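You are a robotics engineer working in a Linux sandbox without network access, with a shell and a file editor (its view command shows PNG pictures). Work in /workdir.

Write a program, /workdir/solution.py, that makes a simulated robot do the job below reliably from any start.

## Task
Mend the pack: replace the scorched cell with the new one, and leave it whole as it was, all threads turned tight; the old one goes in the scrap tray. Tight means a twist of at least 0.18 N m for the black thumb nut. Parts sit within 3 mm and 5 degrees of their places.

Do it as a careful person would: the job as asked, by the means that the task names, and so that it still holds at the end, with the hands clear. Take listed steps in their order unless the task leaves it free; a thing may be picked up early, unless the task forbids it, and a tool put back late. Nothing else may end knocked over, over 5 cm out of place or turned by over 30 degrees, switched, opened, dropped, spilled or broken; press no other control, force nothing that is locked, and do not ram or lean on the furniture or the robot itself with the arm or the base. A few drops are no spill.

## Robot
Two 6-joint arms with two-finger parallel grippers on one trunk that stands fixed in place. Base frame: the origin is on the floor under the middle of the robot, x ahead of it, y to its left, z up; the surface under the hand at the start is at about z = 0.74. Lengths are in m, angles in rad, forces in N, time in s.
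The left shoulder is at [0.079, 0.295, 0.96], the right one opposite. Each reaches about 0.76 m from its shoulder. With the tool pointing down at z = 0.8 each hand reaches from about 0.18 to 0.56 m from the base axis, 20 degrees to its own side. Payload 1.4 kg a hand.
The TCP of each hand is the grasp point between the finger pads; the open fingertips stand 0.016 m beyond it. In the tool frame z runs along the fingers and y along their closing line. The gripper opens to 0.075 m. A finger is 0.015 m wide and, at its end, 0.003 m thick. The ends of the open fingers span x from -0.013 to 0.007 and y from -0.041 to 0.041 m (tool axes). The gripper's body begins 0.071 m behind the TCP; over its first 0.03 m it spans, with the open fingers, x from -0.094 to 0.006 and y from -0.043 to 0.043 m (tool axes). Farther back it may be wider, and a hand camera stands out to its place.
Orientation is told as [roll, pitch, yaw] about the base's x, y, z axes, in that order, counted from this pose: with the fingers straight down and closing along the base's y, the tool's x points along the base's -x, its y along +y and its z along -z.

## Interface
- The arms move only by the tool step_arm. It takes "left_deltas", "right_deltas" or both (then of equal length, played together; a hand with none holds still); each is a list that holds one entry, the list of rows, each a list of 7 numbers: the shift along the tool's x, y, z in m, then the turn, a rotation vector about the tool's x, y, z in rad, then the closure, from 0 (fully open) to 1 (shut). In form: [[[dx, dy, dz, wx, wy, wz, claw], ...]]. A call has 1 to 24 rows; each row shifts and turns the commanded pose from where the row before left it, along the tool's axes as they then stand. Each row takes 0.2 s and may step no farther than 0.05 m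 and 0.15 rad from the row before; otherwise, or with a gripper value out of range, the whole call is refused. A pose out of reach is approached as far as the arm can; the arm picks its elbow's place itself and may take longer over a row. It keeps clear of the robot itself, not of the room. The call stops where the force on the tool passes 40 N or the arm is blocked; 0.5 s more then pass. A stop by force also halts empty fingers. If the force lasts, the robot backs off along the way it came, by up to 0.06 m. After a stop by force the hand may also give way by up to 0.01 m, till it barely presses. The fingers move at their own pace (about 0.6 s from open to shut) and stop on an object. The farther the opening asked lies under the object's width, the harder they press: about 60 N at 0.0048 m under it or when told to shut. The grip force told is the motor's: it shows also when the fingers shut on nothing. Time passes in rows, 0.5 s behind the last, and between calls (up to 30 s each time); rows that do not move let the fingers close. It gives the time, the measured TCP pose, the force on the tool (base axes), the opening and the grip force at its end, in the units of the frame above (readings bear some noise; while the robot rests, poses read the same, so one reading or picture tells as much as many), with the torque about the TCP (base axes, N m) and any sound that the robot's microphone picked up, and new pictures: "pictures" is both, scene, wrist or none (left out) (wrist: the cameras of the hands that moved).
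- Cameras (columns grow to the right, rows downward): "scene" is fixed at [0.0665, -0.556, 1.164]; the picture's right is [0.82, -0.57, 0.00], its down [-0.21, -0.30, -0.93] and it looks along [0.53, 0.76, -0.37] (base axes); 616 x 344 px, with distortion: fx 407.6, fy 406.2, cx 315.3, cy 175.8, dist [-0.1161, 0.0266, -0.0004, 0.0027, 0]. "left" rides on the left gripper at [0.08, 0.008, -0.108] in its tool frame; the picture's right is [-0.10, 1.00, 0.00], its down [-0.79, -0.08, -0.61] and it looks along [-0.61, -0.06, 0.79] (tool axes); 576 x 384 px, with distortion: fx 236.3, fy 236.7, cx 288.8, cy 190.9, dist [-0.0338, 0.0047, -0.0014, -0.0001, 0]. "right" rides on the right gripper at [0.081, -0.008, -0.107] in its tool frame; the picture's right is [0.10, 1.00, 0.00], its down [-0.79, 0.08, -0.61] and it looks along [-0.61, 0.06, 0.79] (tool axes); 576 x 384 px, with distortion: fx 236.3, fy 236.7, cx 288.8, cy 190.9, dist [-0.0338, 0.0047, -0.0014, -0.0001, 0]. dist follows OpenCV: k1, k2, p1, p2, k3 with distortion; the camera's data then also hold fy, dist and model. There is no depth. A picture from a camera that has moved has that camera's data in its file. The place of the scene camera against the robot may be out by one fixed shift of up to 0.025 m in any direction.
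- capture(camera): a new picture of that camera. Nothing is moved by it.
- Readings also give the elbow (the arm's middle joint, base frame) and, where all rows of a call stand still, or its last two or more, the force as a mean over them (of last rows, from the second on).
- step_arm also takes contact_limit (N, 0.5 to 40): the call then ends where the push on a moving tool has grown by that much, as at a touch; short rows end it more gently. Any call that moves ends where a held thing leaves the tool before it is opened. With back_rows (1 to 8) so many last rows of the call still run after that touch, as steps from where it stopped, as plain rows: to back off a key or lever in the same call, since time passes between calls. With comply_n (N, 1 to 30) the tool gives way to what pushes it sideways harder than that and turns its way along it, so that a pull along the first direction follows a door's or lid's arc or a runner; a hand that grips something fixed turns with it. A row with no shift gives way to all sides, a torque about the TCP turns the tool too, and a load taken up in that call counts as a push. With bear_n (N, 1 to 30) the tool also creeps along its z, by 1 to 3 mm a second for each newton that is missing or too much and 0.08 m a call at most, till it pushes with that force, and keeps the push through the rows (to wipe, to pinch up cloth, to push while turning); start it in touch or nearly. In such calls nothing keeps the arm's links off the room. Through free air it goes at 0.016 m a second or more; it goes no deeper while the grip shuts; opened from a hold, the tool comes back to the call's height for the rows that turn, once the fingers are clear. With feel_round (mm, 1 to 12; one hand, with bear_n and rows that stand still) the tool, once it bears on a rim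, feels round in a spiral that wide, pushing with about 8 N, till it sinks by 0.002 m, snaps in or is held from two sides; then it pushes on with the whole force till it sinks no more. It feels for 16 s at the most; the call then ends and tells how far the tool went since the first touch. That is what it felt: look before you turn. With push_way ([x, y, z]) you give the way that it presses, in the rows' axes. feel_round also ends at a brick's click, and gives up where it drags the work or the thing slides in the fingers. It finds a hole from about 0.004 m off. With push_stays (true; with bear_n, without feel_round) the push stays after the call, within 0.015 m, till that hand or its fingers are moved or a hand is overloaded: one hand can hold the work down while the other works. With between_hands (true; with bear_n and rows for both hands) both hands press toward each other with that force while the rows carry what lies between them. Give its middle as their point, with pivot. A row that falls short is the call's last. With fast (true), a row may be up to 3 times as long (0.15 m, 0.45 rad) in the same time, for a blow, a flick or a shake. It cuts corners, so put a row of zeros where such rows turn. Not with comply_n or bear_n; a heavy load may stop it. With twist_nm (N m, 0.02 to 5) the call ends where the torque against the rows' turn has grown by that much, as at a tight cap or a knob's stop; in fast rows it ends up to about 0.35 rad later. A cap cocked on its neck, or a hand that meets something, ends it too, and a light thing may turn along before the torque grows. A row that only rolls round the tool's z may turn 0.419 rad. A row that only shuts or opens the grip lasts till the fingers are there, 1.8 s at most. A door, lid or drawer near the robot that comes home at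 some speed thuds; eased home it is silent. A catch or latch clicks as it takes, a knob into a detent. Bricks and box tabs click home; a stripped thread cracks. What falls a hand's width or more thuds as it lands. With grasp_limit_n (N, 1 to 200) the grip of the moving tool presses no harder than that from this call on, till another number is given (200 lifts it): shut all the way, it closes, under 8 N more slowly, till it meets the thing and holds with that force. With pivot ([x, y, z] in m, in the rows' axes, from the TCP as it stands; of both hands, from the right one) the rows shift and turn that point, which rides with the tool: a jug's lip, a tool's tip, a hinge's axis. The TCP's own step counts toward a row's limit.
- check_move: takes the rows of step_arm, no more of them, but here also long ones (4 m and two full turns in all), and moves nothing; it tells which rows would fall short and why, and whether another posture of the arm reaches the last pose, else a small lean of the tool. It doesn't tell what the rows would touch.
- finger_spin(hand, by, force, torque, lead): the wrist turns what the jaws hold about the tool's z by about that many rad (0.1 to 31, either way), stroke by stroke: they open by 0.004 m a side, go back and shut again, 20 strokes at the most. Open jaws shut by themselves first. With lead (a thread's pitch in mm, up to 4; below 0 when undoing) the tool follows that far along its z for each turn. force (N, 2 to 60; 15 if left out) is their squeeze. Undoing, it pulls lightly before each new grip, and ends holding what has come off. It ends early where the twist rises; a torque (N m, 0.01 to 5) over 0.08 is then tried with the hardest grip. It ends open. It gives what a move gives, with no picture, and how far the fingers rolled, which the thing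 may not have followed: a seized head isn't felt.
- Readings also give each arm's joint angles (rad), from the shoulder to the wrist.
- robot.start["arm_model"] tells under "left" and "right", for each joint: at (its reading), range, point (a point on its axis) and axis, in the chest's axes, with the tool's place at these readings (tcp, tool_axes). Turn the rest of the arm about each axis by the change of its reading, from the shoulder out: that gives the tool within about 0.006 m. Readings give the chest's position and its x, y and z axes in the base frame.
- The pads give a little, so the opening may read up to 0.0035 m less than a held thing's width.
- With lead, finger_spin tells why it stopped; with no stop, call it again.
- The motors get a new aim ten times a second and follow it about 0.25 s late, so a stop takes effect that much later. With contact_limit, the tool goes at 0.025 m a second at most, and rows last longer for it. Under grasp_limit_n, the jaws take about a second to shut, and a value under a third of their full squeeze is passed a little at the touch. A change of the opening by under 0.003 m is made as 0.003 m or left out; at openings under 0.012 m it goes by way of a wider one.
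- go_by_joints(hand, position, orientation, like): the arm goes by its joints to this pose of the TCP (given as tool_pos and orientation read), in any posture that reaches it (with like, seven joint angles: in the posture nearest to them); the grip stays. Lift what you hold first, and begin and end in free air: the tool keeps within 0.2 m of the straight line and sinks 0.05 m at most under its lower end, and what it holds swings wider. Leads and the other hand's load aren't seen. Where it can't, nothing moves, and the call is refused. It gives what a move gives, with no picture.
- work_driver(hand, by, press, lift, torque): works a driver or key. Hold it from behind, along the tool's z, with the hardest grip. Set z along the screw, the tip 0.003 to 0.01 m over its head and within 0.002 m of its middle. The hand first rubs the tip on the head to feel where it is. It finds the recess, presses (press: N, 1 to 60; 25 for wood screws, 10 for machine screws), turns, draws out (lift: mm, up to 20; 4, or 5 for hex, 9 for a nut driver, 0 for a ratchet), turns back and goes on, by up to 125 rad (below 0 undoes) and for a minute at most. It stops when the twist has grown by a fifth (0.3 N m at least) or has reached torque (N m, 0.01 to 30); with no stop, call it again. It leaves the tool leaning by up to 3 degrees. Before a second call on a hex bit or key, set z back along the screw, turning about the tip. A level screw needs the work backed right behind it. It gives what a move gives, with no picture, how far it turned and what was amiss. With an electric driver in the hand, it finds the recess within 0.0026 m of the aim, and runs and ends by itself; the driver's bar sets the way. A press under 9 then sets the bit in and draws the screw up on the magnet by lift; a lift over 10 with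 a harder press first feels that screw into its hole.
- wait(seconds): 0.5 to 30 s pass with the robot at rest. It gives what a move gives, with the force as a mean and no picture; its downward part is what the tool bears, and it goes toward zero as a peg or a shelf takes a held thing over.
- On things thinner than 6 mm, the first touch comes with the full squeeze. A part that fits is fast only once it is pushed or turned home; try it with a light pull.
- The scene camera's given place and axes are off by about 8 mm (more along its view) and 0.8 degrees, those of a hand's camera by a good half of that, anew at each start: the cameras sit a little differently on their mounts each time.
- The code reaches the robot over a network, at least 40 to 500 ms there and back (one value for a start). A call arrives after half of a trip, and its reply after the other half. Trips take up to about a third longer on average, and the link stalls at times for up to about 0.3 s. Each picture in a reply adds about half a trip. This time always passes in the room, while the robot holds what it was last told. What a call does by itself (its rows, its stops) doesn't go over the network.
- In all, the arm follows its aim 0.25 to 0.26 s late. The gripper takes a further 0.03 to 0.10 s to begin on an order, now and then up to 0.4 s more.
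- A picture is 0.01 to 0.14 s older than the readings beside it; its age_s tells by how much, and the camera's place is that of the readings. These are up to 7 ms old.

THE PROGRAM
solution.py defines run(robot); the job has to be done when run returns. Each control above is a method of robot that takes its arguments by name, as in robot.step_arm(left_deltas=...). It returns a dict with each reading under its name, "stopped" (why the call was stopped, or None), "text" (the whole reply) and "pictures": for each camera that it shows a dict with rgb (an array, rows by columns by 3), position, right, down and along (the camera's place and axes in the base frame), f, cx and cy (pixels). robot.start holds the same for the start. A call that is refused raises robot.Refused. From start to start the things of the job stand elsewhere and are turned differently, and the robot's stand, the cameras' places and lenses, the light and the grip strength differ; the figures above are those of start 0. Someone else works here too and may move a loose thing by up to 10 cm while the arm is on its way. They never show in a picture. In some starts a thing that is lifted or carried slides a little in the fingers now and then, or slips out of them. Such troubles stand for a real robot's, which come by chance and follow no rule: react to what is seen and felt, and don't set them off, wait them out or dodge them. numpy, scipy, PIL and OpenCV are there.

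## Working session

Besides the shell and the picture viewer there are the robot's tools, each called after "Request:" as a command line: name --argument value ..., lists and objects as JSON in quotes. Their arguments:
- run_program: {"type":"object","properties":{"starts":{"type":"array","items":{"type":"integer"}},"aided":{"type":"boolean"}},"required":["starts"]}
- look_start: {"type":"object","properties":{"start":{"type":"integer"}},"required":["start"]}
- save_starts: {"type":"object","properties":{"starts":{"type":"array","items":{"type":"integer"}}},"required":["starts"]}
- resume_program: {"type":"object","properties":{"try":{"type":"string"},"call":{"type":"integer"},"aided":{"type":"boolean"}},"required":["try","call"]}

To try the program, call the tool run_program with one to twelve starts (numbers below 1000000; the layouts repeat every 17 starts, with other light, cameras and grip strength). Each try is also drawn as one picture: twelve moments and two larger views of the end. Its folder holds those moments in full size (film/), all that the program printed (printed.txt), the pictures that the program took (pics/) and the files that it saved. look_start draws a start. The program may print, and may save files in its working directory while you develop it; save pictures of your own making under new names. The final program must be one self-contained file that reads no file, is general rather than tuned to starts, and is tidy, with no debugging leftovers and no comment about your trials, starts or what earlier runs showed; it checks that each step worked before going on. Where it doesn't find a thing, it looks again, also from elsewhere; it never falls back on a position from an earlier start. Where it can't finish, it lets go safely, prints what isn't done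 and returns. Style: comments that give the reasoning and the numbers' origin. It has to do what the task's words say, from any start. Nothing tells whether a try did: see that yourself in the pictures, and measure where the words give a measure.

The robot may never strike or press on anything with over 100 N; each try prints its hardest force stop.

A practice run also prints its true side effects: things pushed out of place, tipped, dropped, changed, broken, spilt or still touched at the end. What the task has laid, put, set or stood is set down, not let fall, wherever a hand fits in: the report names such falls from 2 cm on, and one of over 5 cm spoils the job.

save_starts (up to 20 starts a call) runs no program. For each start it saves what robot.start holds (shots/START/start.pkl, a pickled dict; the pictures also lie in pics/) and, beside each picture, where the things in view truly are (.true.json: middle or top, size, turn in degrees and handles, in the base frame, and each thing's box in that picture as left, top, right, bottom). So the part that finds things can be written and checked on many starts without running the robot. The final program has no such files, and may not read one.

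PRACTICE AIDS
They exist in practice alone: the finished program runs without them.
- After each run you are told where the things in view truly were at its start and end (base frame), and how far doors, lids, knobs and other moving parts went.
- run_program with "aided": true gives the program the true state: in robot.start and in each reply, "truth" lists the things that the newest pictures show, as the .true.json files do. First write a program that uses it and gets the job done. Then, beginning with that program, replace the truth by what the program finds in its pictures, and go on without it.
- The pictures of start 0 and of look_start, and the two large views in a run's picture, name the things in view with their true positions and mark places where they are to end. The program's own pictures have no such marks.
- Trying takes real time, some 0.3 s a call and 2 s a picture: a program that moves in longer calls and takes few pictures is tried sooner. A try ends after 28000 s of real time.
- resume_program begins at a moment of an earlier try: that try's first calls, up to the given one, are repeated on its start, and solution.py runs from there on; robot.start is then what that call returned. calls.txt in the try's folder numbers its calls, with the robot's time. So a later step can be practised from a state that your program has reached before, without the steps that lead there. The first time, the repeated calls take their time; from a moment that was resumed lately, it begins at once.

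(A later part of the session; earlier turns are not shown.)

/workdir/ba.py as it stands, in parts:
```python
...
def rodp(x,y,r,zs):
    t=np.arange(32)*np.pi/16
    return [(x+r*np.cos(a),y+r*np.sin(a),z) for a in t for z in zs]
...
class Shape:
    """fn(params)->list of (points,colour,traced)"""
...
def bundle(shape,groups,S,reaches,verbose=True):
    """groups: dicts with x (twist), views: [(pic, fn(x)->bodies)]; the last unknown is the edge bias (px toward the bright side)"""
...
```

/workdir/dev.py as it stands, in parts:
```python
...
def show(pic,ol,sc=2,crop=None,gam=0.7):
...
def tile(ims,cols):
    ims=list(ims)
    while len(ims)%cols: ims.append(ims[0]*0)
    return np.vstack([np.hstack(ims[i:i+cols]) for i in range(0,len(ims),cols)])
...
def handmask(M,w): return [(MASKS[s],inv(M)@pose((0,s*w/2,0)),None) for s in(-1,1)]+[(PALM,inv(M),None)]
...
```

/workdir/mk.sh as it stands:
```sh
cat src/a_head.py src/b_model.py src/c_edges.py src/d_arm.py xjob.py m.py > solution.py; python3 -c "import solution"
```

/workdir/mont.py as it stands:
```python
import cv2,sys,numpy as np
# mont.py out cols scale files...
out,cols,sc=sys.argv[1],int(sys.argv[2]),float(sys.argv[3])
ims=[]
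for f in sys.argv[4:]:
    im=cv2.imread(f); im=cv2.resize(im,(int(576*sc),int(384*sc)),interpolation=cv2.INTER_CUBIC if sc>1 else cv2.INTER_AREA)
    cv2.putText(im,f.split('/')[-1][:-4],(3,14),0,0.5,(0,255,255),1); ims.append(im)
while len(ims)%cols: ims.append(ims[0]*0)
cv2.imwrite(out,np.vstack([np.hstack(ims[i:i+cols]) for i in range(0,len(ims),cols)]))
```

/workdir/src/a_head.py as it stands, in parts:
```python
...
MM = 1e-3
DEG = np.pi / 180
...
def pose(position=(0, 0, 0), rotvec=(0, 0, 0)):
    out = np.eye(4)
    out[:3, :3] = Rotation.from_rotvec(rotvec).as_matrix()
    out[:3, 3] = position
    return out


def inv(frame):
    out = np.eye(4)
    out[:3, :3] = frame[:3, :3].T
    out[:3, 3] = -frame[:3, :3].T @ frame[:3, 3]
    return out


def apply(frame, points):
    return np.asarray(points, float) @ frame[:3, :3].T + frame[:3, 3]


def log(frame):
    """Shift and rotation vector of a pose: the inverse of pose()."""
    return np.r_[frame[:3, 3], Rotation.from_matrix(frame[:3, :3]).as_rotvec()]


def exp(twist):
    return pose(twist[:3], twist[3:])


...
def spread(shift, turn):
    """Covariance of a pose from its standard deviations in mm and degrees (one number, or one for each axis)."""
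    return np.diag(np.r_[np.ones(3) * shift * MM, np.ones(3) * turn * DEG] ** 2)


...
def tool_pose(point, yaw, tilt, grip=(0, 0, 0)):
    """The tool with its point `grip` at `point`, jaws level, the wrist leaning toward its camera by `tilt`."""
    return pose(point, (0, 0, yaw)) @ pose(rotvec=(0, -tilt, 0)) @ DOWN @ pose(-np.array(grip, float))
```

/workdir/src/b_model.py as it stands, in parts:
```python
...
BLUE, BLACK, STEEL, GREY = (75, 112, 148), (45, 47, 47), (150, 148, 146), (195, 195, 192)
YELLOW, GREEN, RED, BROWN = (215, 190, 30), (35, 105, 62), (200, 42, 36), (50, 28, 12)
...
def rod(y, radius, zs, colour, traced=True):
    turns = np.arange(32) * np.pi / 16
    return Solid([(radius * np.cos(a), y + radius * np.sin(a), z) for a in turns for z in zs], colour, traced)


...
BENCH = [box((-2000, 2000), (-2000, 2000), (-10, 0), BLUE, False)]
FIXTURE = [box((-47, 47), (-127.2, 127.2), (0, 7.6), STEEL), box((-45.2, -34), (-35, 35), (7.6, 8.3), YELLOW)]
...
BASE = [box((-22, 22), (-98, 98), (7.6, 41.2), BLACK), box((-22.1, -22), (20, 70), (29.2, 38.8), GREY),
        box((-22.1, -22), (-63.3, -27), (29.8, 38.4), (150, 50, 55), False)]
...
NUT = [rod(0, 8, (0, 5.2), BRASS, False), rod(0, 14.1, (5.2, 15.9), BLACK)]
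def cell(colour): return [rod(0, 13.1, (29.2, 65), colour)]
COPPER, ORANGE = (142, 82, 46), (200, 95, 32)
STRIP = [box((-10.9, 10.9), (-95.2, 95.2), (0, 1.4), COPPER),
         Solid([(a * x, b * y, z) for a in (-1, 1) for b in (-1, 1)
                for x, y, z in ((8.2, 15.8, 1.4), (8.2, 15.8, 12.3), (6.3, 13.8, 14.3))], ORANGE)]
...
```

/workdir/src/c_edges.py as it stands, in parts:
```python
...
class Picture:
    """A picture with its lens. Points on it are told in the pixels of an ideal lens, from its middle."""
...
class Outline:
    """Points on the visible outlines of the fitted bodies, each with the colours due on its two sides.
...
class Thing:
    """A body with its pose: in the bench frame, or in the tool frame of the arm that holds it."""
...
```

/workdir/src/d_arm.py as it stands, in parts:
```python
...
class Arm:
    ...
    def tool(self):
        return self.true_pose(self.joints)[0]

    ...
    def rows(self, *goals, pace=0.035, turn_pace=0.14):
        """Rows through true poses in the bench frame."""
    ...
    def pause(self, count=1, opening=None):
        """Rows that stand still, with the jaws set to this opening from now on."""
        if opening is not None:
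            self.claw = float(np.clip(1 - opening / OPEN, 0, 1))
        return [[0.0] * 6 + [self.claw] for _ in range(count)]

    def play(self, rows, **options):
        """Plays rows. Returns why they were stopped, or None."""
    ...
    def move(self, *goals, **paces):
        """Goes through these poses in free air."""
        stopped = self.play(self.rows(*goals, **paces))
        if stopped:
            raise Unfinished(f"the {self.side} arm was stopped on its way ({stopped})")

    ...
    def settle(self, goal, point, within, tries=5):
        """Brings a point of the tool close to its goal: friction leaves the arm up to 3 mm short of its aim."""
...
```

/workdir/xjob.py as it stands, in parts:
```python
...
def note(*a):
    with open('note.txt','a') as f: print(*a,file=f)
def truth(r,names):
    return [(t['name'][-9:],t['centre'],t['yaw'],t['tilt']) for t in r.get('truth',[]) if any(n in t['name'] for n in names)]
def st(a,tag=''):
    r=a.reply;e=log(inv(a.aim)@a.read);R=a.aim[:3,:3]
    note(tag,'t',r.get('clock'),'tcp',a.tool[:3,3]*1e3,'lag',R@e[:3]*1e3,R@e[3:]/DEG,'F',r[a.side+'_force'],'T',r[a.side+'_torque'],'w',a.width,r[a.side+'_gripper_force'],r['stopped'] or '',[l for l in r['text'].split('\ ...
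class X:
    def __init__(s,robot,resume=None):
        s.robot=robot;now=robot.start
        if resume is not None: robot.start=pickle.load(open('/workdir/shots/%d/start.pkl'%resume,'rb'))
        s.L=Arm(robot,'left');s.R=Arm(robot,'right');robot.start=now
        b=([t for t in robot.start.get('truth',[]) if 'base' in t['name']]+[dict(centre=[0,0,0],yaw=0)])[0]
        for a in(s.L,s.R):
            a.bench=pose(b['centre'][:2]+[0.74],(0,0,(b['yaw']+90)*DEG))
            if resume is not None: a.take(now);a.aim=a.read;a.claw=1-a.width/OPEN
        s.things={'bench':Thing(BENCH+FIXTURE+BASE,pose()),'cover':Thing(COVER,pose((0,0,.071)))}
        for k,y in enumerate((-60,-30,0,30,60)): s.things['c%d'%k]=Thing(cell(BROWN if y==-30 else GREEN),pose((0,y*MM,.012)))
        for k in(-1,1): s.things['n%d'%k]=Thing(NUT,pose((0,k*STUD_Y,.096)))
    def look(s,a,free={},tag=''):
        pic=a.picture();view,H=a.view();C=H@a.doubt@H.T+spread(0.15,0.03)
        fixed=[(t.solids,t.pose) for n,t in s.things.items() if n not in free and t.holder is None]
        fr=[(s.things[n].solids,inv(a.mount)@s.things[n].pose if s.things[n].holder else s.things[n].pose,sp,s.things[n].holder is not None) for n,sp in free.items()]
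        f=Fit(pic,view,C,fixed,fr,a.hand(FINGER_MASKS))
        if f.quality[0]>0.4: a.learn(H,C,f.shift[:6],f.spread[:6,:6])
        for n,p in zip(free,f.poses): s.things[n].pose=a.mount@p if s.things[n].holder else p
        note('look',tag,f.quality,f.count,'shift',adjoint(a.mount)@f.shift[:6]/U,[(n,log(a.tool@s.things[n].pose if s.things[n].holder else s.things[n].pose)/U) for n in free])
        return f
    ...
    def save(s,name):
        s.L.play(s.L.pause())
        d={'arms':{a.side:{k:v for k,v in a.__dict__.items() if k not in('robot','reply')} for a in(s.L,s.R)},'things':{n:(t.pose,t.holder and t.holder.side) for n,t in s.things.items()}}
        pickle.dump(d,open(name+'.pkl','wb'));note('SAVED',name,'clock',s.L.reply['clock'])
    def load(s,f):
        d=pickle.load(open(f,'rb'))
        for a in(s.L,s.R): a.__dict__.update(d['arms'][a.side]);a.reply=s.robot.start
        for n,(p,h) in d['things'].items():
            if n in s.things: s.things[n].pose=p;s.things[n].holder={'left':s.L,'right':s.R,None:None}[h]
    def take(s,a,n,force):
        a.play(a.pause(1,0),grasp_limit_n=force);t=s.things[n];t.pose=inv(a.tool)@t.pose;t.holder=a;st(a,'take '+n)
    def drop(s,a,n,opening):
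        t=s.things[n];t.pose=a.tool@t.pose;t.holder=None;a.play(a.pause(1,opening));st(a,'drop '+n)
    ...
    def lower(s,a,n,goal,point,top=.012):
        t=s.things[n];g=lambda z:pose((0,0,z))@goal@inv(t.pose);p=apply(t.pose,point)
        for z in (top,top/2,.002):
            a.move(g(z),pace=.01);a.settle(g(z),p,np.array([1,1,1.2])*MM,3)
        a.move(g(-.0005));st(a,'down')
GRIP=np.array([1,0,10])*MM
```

Request:
resume_program --try "012_start1" --call 216 --aided true

```text
start 1: the program ran to its end; ended at 568 s after 46 calls; force stops 0; side effects: wr scorched is still touched; picture: runs/013_start1/film.png
truly, at the start (base frame, m): green cell middle [0.49, 0.16, 0.784], turned -90.0 degrees; green cell middle [0.49, 0.13, 0.784], turned -90.0 degrees; green cell middle [0.49, 0.1, 0.784], turned -90.0 degrees; new cell middle [0.45, 0.266, 0.772], turned 69.0 degrees; green cell middle [0.49, 0.04, 0.784], turned -90.0 degrees; pack cover middle [0.49, 0.1, 0.824], turned -90.0 degrees; black thumb nut middle [0.49, 0.187, 0.844], turned -90.0 degrees; black thumb nut middle [0.49, 0.013, 0.844], turned -90.0 degrees; scorched cell middle [0.49, 0.07, 0.784], turned -90.0 degrees; scrap top [0.49, -0.17, 0.744], turned -90.0 degrees; scrap tray middle [0.49, -0.17, 0.757], turned -90.0 degrees; five-cell pack base middle [0.49, 0.1, 0.797], turned -90.0 degrees
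truly, at the end (base frame, m): green cell middle [0.49, 0.16, 0.784], turned -90.0 degrees; green cell middle [0.49, 0.13, 0.784], turned -90.0 degrees; green cell middle [0.49, 0.1, 0.784], turned -90.0 degrees; new cell middle [0.45, 0.266, 0.772], turned 69.0 degrees; green cell middle [0.49, 0.04, 0.784], turned -90.0 degrees; contact strip middle [0.41, 0.1, 0.747], turned -90.0 degrees; pack cover middle [0.3, 0.083, 0.752], turned -90.0 degrees; black thumb nut middle [0.37, 0.071, 0.748], turned -106.0 degrees; black thumb nut middle [0.369, 0.012, 0.748], turned -63.0 degrees; scorched cell middle [0.49, 0.07, 0.832], turned -90.0 degrees; scrap top [0.49, -0.17, 0.744], turned -90.0 degrees; five-cell pack base middle [0.49, 0.1, 0.797], turned -90.0 degrees; leaflet middle [0.749, 0.065, 0.873], turned -82.0 degrees; scrap tray middle [0.49, -0.17, 0.757], turned -90.0 degrees
```

```bash
cd /workdir; cut -c1-260 runs/013*/note.txt
```

```text
look  [0.77 0.67] [600.  96.] shift [-0.37 -0.37 -0.64 -0.03  0.06  0.07] [('strip', array([ 1.1 , -0.53, 77.06,  0.01,  0.  ,  0.21]))]
look  [0.78 0.33] [658.  60.] shift [-1.36 -0.53 -0.23 -0.04 -0.02  0.13] [('strip', array([ 1.2 , -0.43, 77.01, -0.02,  0.02,  0.23]))]
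take strip t 508.2 tcp [  1.08   3.49 100.05] lag [4.74 0.25 0.88] [ 0.18  0.09 -0.1 ] F [-5.2, 1.8, 0.0] T [-0.03, -0.02, 0.01] w 0.0174 16.3  []
lifted t 511.3 tcp [  0.18   1.83 140.05] lag [ 4.24 -0.22 -1.14] [ 0.33  0.32 -0.16] F [0.1, 1.0, -2.3] T [-0.03, -0.03, -0.02] w 0.0174 16.5  []
look  [0.81 0.57] [513.  86.] shift [-0.48  0.09 -0.71 -0.1  -0.02  0.09] [('strip', array([ -0.08,  -1.69, 117.21,   0.11,   0.68,   0.2 ]))]
[('act strip', [0.49, 0.099, 0.863], -90.0, 1), ('pack base', [0.49, 0.1, 0.797], -90.0, 0)]
look  [0.6  0.74] [596. 117.] shift [-1.2   0.31  0.9  -0.05 -0.1   0.18] [('strip', array([-78.4 ,   0.92,  24.  ,   0.22,   0.09,  -0.2 ]))]
down t 522.3 tcp [-79.79   3.33  23.03] lag [ 2.78 -0.11  4.25] [ 0.18  0.05 -0.24] F [0.0, 0.1, 1.4] T [-0.09, 0.1, -0.02] w 0.0174 16.9  []
drop strip t 523.5 tcp [-79.32   3.79  22.73] lag [3.28 0.39 3.95] [ 0.18  0.05 -0.24] F [-3.1, 0.8, 0.8] T [0.0, 0.0, -0.01] w 0.0404 0.1  []
look  [0.69 0.79] [535. 151.] shift [-0.92 -0.52  0.13  0.06 -0.04  0.06] [('strip', array([-79.91,  -0.41,  -0.33,   0.19,   0.05,  -0.35]))]
SAVED strip_off clock 527.8
look  [0.67] [684.] shift [ 0.12  0.36  0.36 -0.08 -0.05 -0.3 ] []
look  [0.66] [623.] shift [ 0.29  0.7  -0.29 -0.15 -0.   -0.16] []
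look  [0.65] [657.] shift [ 0.24  0.21 -0.47 -0.14  0.09  0.05] []
look  [0.72] [909.] shift [-0.48 -0.6   0.35  0.09  0.07  0.22] []
look  [0.73] [1025.] shift [-0.6  -0.31 -0.4   0.01 -0.06  0.  ] []
take c1 t 549.1 tcp [ -0.52 -25.79  71.65] lag [3.79 0.82 1.07] [ 0.39 -0.01 -0.24] F [4.3, -2.4, 0.2] T [0.07, 0.03, -0.01] w 0.025 34.9  []
pull t 550.9 tcp [ -0.85 -26.18  74.39] lag [ 3.65  0.73 -0.83] [ 0.43 -0.18 -0.31] F [2.4, -1.7, -2.3] T [0.03, 0.01, 0.02] w 0.025 34.5  []
[('ched cell', [0.489, 0.07, 0.787], -90.0, 0), ('pack base', [0.49, 0.1, 0.797], -90.0, 0)]
pull t 552.8 tcp [ -0.9  -26.53  77.94] lag [ 3.61  0.34 -1.22] [ 0.32 -0.19 -0.32] F [0.4, -0.3, -1.9] T [0.01, -0.01, 0.01] w 0.025 34.7  []
[('ched cell', [0.489, 0.07, 0.791], -90.0, 0), ('pack base', [0.49, 0.1, 0.797], -90.0, 0)]
pull t 554.7 tcp [ -1.15 -26.19  83.55] lag [3.36 0.69 0.34] [ 0.26 -0.29 -0.28] F [5.2, -1.3, -2.0] T [0.06, -0.01, 0.01] w 0.025 35.0  []
[('ched cell', [0.489, 0.07, 0.796], -90.0, 0), ('pack base', [0.49, 0.1, 0.797], -90.0, 0)]
pull t 556.6 tcp [ -0.9  -25.65  86.91] lag [ 3.63  1.21 -0.26] [ 0.25 -0.4  -0.29] F [2.0, -1.2, -2.2] T [0.0, -0.07, 0.03] w 0.025 35.0  []
[('ched cell', [0.489, 0.07, 0.799], -90.0, 1), ('pack base', [0.49, 0.1, 0.797], -90.0, 0)]
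pull t 558.4 tcp [ -0.85 -25.9   90.78] lag [ 3.69  0.94 -0.32] [ 0.31 -0.19 -0.34] F [0.3, 0.3, -2.9] T [0.02, -0.02, -0.04] w 0.025 35.3  []
[('ched cell', [0.489, 0.07, 0.803], -90.0, 0), ('pack base', [0.49, 0.1, 0.797], -90.0, 0)]
pull t 560.5 tcp [ -0.7  -26.37  96.  ] lag [3.81 0.51 0.88] [ 0.32 -0.19 -0.35] F [3.8, -1.6, -1.7] T [-0.02, -0.03, 0.04] w 0.025 34.8  []
[('ched cell', [0.489, 0.07, 0.809], -90.0, 0), ('pack base', [0.49, 0.1, 0.797], -90.0, 0)]
pull t 562.4 tcp [ -0.93 -26.21  99.22] lag [3.57 0.65 0.1 ] [ 0.32 -0.19 -0.35] F [4.0, -2.0, -1.7] T [0.03, -0.02, -0.01] w 0.025 34.7  []
[('ched cell', [0.489, 0.07, 0.812], -90.0, 0), ('pack base', [0.49, 0.1, 0.797], -90.0, 0)]
pull t 564.9 tcp [ -0.6  -26.5  109.13] lag [3.9  0.37 0.02] [ 0.38 -0.14 -0.38] F [0.0, -0.5, -2.6] T [0.0, -0.07, -0.01] w 0.025 34.7  []
[('ched cell', [0.489, 0.07, 0.821], -90.0, 0), ('pack base', [0.49, 0.1, 0.797], -90.0, 0)]
pull t 567.3 tcp [  0.21 -26.68 119.05] lag [ 4.72  0.19 -0.06] [ 0.32 -0.18 -0.36] F [4.2, -1.3, -0.8] T [-0.02, 0.01, 0.01] w 0.025 35.7  []
[('ched cell', [0.49, 0.07, 0.832], -90.0, 0), ('pack base', [0.49, 0.1, 0.797], -90.0, 0)]
```

```bash
cd /workdir; ls runs; ls runs/013_start1/pics | grep png | tr '\n' ' '; grep -n "527.8" runs/013_start1/calls.txt; python3 mont.py v/a.png 3 1 $(ls runs/013_start1/pics/*left.png | head -10) $(ls runs/013_start1/pics/*left.png | tail -1) $(ls runs/013_start1/pics/*scene.png | tail -1)
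```

```text
003_start1
004_start0
004_start1
004_start11
004_start4
005_start1
006_start1
007_start1
008_start1
009_start1
009_start3
010_start1
011_start1
012_start1
013_start1
260_left.png 266_left.png 269_left.png 271_left.png 280_left.png 284_left.png 286_left.png 288_left.png 290_left.png 295_left.png 297_left.png 297_scene.png 298_left.png 298_scene.png 299_left.png 299_scene.png 300_left.png 300_scene.png 301_left.png 301_scene.png 302_left.png 302_scene.png 303_left.png 303_scene.png 304_left.png 304_scene.png 305_left.png 305_scene.png 239:239 527.8 s step_arm
```

View /workdir/v/a.png

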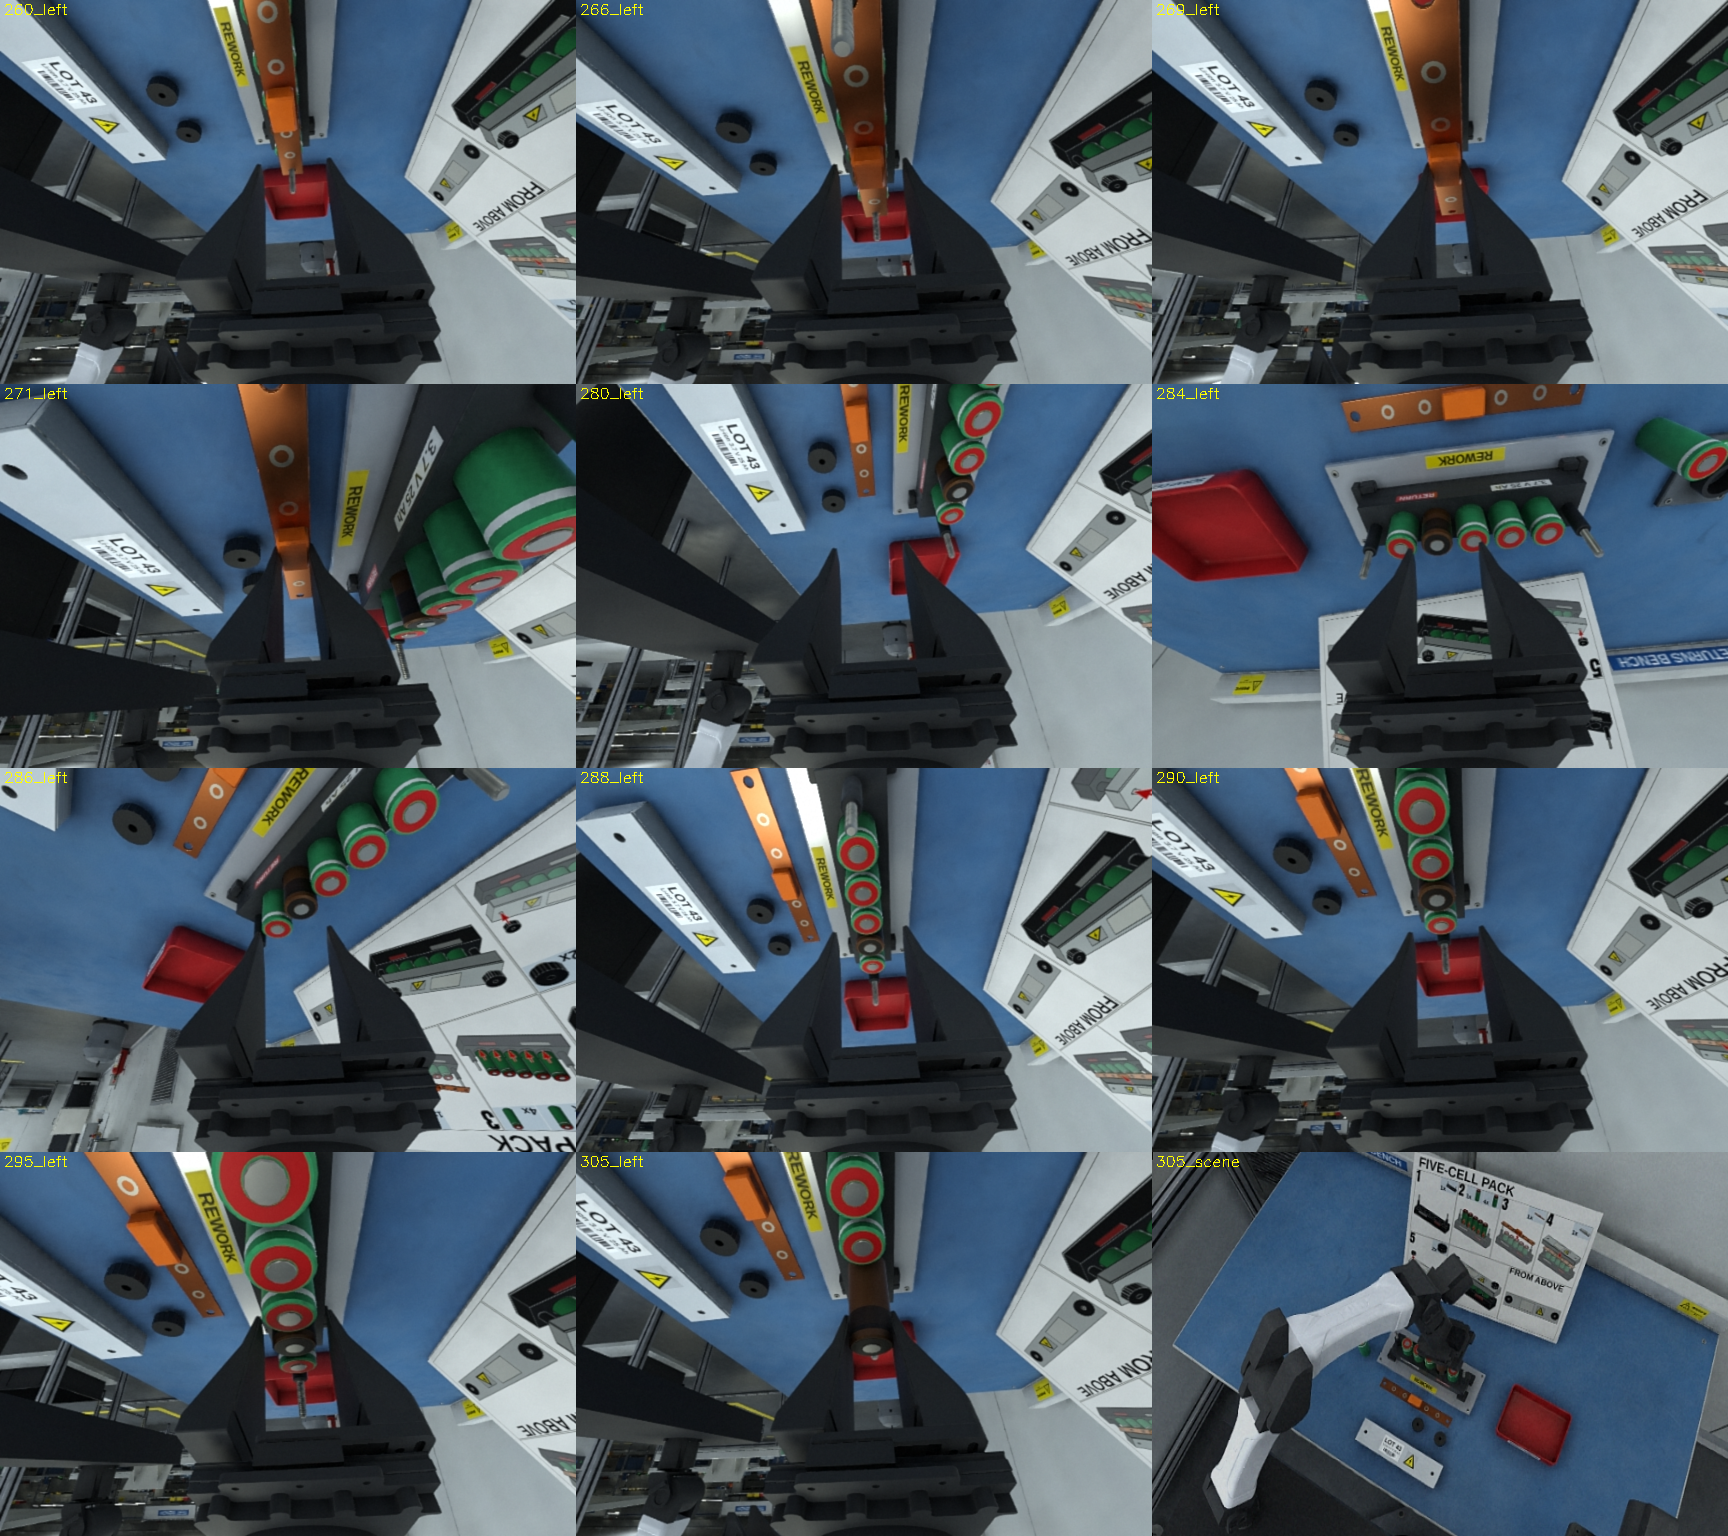

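```bash
cd /workdir; cat > t8.py <<'EOF'
exec(open('ba.py').read())
def pack(p):
    o=[]
    for y in(-60,-30,0,30,60):
        if y!=-30:
            o.append((rodp(0,y,p.cr,(41.2,p.c0))+rodp(0,y,p.cr1,(p.cz,)),GREEN,True))
            o.append((rodp(0,y,p.cr+.1,(p.w0,p.w1)),(160,175,170),True))
            o.append((rodp(0,y,p.rr,(p.cz-1,p.cz+.1)),(185,38,34),True))
        else:
            o.append((rodp(0,y,p.cr,(41.2,p.c0))+rodp(0,y,p.cr1,(p.cz,)),BROWN,True))
            o.append((rodp(0,y,p.cr+.1,(p.b0,p.b1)),(28,22,20),False))
        o.append((rodp(0,y,p.nr,(p.cz,p.nz)),(140,138,132),True))
    return o
par=dict(cr=13,c0=74,cr1=12,cz=75.5,w0=67.7,w1=71,rr=11,b0=55,b1=68,nr=6,nz=77)
sh=Shape(pack,par,{'*':2})
groups=[];S=np.diag([0.001]*3+[.3*DEG]*3)**2
for data,view,M,w in pickle.load(open('runs/013_start1/rec.pkl','rb'))[4:]:
    pic=Picture(data);hm=handmask(M,w)
    def fn(x,T=view,hm=hm): return [(BENCH+FIXTURE+BASE+sh.solids,exp(x)@T,0)]+hm
    groups.append(dict(x=np.zeros(6),views=[(pic,fn)]))
bundle(sh,groups,S,(5,4,3,3,2,2,2,2),False)
cv2.imwrite('v/a.png',tile([show(p,Outline(p,f(G['x'])),3,(170,0,480,230)) for G in groups[1:5] for p,f in G['views']],2))
EOF
python3 t8.py
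```

```text
bias -0.017 cr=12.97, c0=74.57, cr1=11.80?, cz=75.92, w0=67.83, w1=71.00?, rr=10.97, b0=55.00?, b1=68.00?, nr=6.00?, nz=77.00?
```

View /workdir/v/a.png

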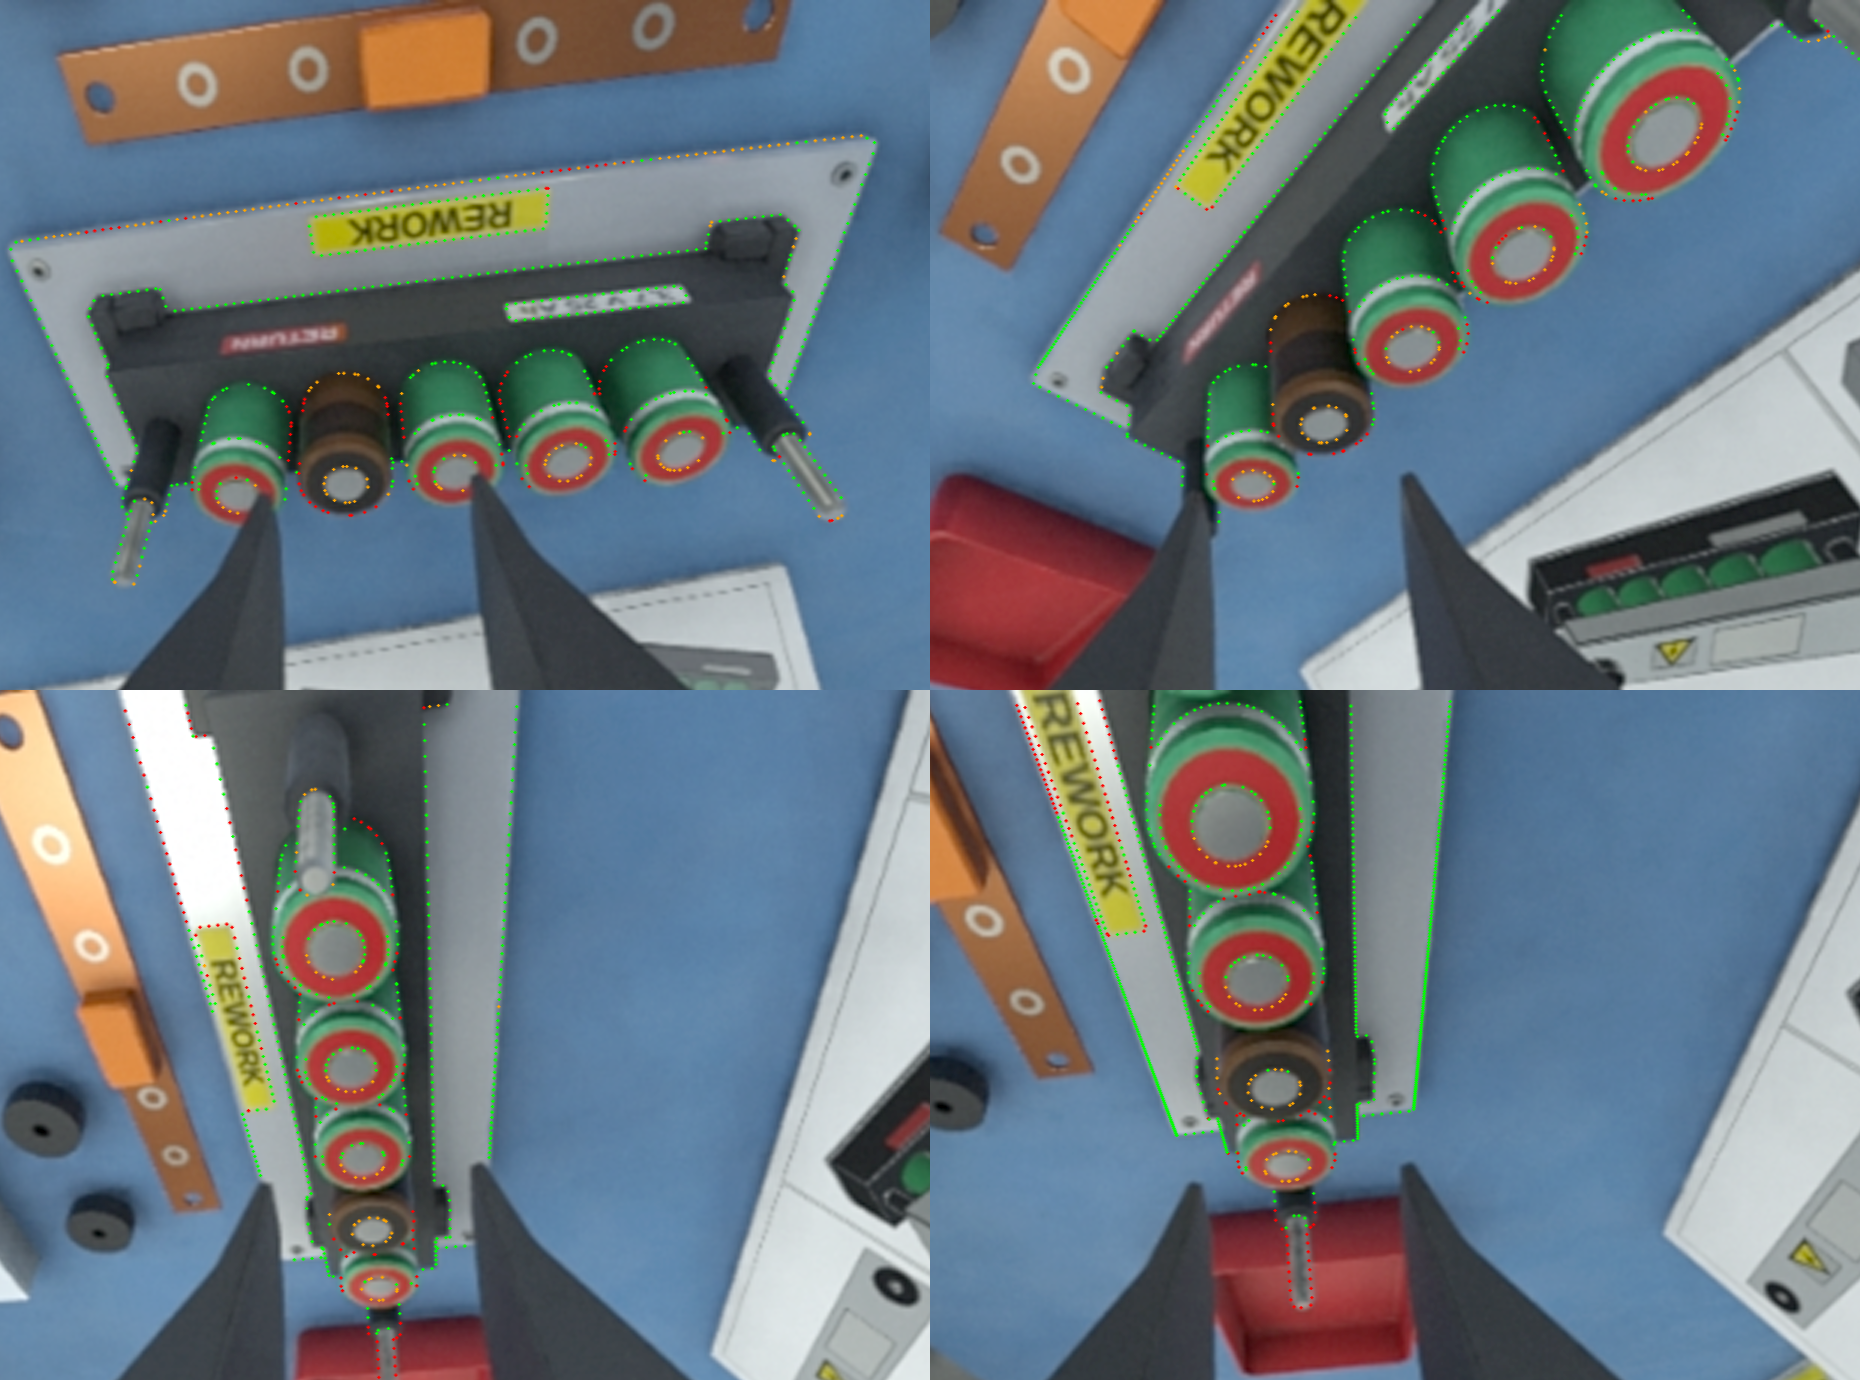

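```bash
cd /workdir; python3 - <<'EOF'
p='src/b_model.py';s=open(p).read()
s=s.replace('''def cell(colour): return [rod(0, 13.1, (29.2, 65), colour)]
''','''

def cell(sleeve, band, ring):
    """A cell, plus end up. Its sleeve is in two pieces so that the rim of its socket is traced too."""
    return [rod(0, 13, (0, 29.2), sleeve), rod(0, 13, (29.2, 63.3), sleeve), band,
            rod(0, 11, (63.3, 64), ring), rod(0, 5.4, (64, 65), STEEL)]


GOOD_CELL = cell(GREEN, rod(0, 13.1, (55.8, 58.6), (150, 170, 160), False), (185, 38, 34))
BAD_CELL = cell(BROWN, rod(0, 13.1, (43, 56), (28, 22, 20), False), (42, 38, 35))
''')
open(p,'w').write(s)
p='xjob.py';s=open(p).read()
s=s.replace("cell(BROWN if y==-30 else GREEN)","BAD_CELL if y==-30 else GOOD_CELL")
s=s.replace("    def look(s,a,","        s.things['strip']=Thing(STRIP,pose((0,0,.077)));s.things['new']=Thing(GOOD_CELL,pose((-.04,.166,0)))\n    def look(s,a,")
s=s.replace("GRIP=np.array","""    def settle(s,a,goal,points,within,tries=6):
        for i in range(tries+1):
            miss=apply(goal,points)-apply(a.tool,points);m=np.linalg.norm(miss/within,axis=1).max()
            if m<1 or i==tries: break
            a.aim=a.aim@exp(-.7*log(inv(a.tool)@goal));a.move(goal)
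        note('  settle',i,miss.ravel()*1e3)
    def pick(s,n,point,yaw,tilt,opening,force,hover,sp=spread((1,1,.2),(.2,.2,1))):
        L=s.L;t=s.things[n];at=lambda h:tool_pose(apply(t.pose,point)+(0,0,h),yaw,tilt,GRIP)
        L.move(at(hover));L.play(L.pause(1,opening));s.look(L,{n:spread((3,3,.2),(.2,.2,2))})
        L.move(at(0),pace=.015);s.look(L,{n:sp});s.settle(L,at(0),[GRIP],np.array([.8,.8,1])*MM);s.look(L,{n:sp})
        s.take(L,n,force);L.move(at0(L,hover),pace=.01);s.look(L,{n:spread(1,1.5)})
    def insert(s,n,goal,touch,keys,offset=(0,0,0)):
        L=s.L;t=s.things[n];g=lambda z:pose(np.array(offset)+(0,0,z))@goal@inv(t.pose)
        L.move(g(touch+.012),pace=.01);s.look(L,{n:spread(.5,.5)})
        for z in (touch+.006,touch+.002):
            L.move(g(z),pace=.003);s.settle(L,g(z),apply(t.pose,keys),np.array([.6,.6,1.5])*MM)
        for z in np.r_[np.arange(touch-.001,0,-.003)[:4],0,-.003,-.006]:
            L.play(L.rows(g(z),pace=.003 ),pictures='wrist');st(L,'ins %.1f'%(z*1e3));d=(apply(L.tool@t.pose,keys)-apply(goal,keys))*1e3;note('    keys',d.ravel(),truth(L.reply,['new','strip','cover','base'])if z==-.006 else '')
            if d[:,2].min()-z*1e3>6: break
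        s.look(L,{n:spread(1,1.5)})
def at0(L,h): return pose((0,0,h))@L.tool
GRIP=np.array""")
open(p,'w').write(s)
EOF
cat > m.py <<'EOF'
def run(robot):
    s=X(robot,1);s.load('/workdir/runs/013_start1/strip_off.pkl');L=s.L
    L.aim=L.aim@exp(.8*log(inv(L.aim)@L.read))
    s.pick('c1',(0,0,.05),-90*DEG,25*DEG,.042,30,.075)
    t=s.things['c1'];G=pose((-.13,-.17,0),(0,0,50*DEG));g=lambda z:pose((0,0,z))@G@inv(t.pose)
    L.move(pose((-.06,-.03,.12))@inv(t.pose),g(.1),g(.02));s.look(L,{'c1':spread(.5,1)})
    s.lower(L,'c1',G,(0,0,0));s.drop(L,'c1',.05);L.move(at0(L,.1));L.trim=np.zeros(3)
    for p,y,t in (((-.03,-.03,.13),0,10),((0,0.0,.12),-90,15)):
        L.move(tool_pose(p,y*DEG,t*DEG));s.look(L)
    L.move(tool_pose((-.04,.166,.15),-60*DEG,25*DEG))
    s.pick('new',(0,0,.05),-60*DEG,25*DEG,.06,30,.1)
    t=s.things['new'];G=pose((0,-.03,.012),(0,0,-30*DEG))
    L.move(pose((0,0,.11))@G@inv(t.pose));s.save('new_held')
    s.insert('new',G,.0292,np.array([(0,0,0)]))
    s.drop(L,'new',.042);L.move(at0(L,.07));s.look(L,{'new':spread((1,1,3),1)});note(truth(L.reply,['new','base']))
    s.save('new_in')
    L.move(tool_pose((-.08,0,.14),-90*DEG,25*DEG))
    s.pick('strip',(0,0,.012),-90*DEG,25*DEG,.036,20,.11);t=s.things['strip']
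    L.move(pose((0,0,.125))@inv(t.pose));s.save('strip_held')
    s.insert('strip',pose((0,0,.077)),.028,np.array([(0,-.087,0),(0,.087,0)]))
    s.drop(L,'strip',.036);L.move(at0(L,.05));s.look(L,{'strip':spread((1,1,3),1)});note(truth(L.reply,['strip','base']))
    s.save('strip_on')
    L.move(tool_pose((-.19,-.02,.14),-90*DEG,25*DEG))
    s.pick('cover',(0,0,.013),-90*DEG,25*DEG,.075,25,.11);t=s.things['cover']
    L.move(pose((0,0,.12))@inv(t.pose));s.save('cover_held')
    s.insert('cover',pose((0,0,.071)),.012,np.array([(0,-.087,.023),(0,.087,.023)]))
    s.drop(L,'cover',.075);L.move(at0(L,.05));s.look(L,{'cover':spread((1,1,3),1)});note(truth(L.reply,['cover','base']))
    s.save('cover_on')
EOF
sh mk.sh
```

```text
(no output)
```

Request:
resume_program --try "013_start1" --call 239 --aided true

```text
start 1: the program ran to its end; ended at 734 s after 151 calls; force stops 0; side effects: none; picture: runs/014_start1/film.png
truly, at the start (base frame, m): green cell middle [0.49, 0.16, 0.784], turned -90.0 degrees; green cell middle [0.49, 0.13, 0.784], turned -90.0 degrees; green cell middle [0.49, 0.1, 0.784], turned -90.0 degrees; new cell middle [0.45, 0.266, 0.772], turned 69.0 degrees; green cell middle [0.49, 0.04, 0.784], turned -90.0 degrees; pack cover middle [0.49, 0.1, 0.824], turned -90.0 degrees; black thumb nut middle [0.49, 0.187, 0.844], turned -90.0 degrees; black thumb nut middle [0.49, 0.013, 0.844], turned -90.0 degrees; scorched cell middle [0.49, 0.07, 0.784], turned -90.0 degrees; scrap top [0.49, -0.17, 0.744], turned -90.0 degrees; scrap tray middle [0.49, -0.17, 0.757], turned -90.0 degrees; five-cell pack base middle [0.49, 0.1, 0.797], turned -90.0 degrees
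truly, at the end (base frame, m): green cell middle [0.49, 0.16, 0.784], turned -90.0 degrees; green cell middle [0.49, 0.13, 0.784], turned -90.0 degrees; green cell middle [0.49, 0.1, 0.784], turned -90.0 degrees; new cell middle [0.491, 0.07, 0.784], turned 37.0 degrees; green cell middle [0.49, 0.04, 0.784], turned -90.0 degrees; pack cover middle [0.49, 0.099, 0.824], turned -90.0 degrees; black thumb nut middle [0.37, 0.071, 0.748], turned -106.0 degrees; black thumb nut middle [0.369, 0.012, 0.748], turned -63.0 degrees; scorched cell middle [0.361, -0.07, 0.772], turned -40.0 degrees; scrap top [0.49, -0.17, 0.744], turned -90.0 degrees; five-cell pack base middle [0.49, 0.1, 0.797], turned -90.0 degrees; leaflet middle [0.749, 0.065, 0.873], turned -82.0 degrees; scrap tray middle [0.49, -0.17, 0.757], turned -90.0 degrees
```

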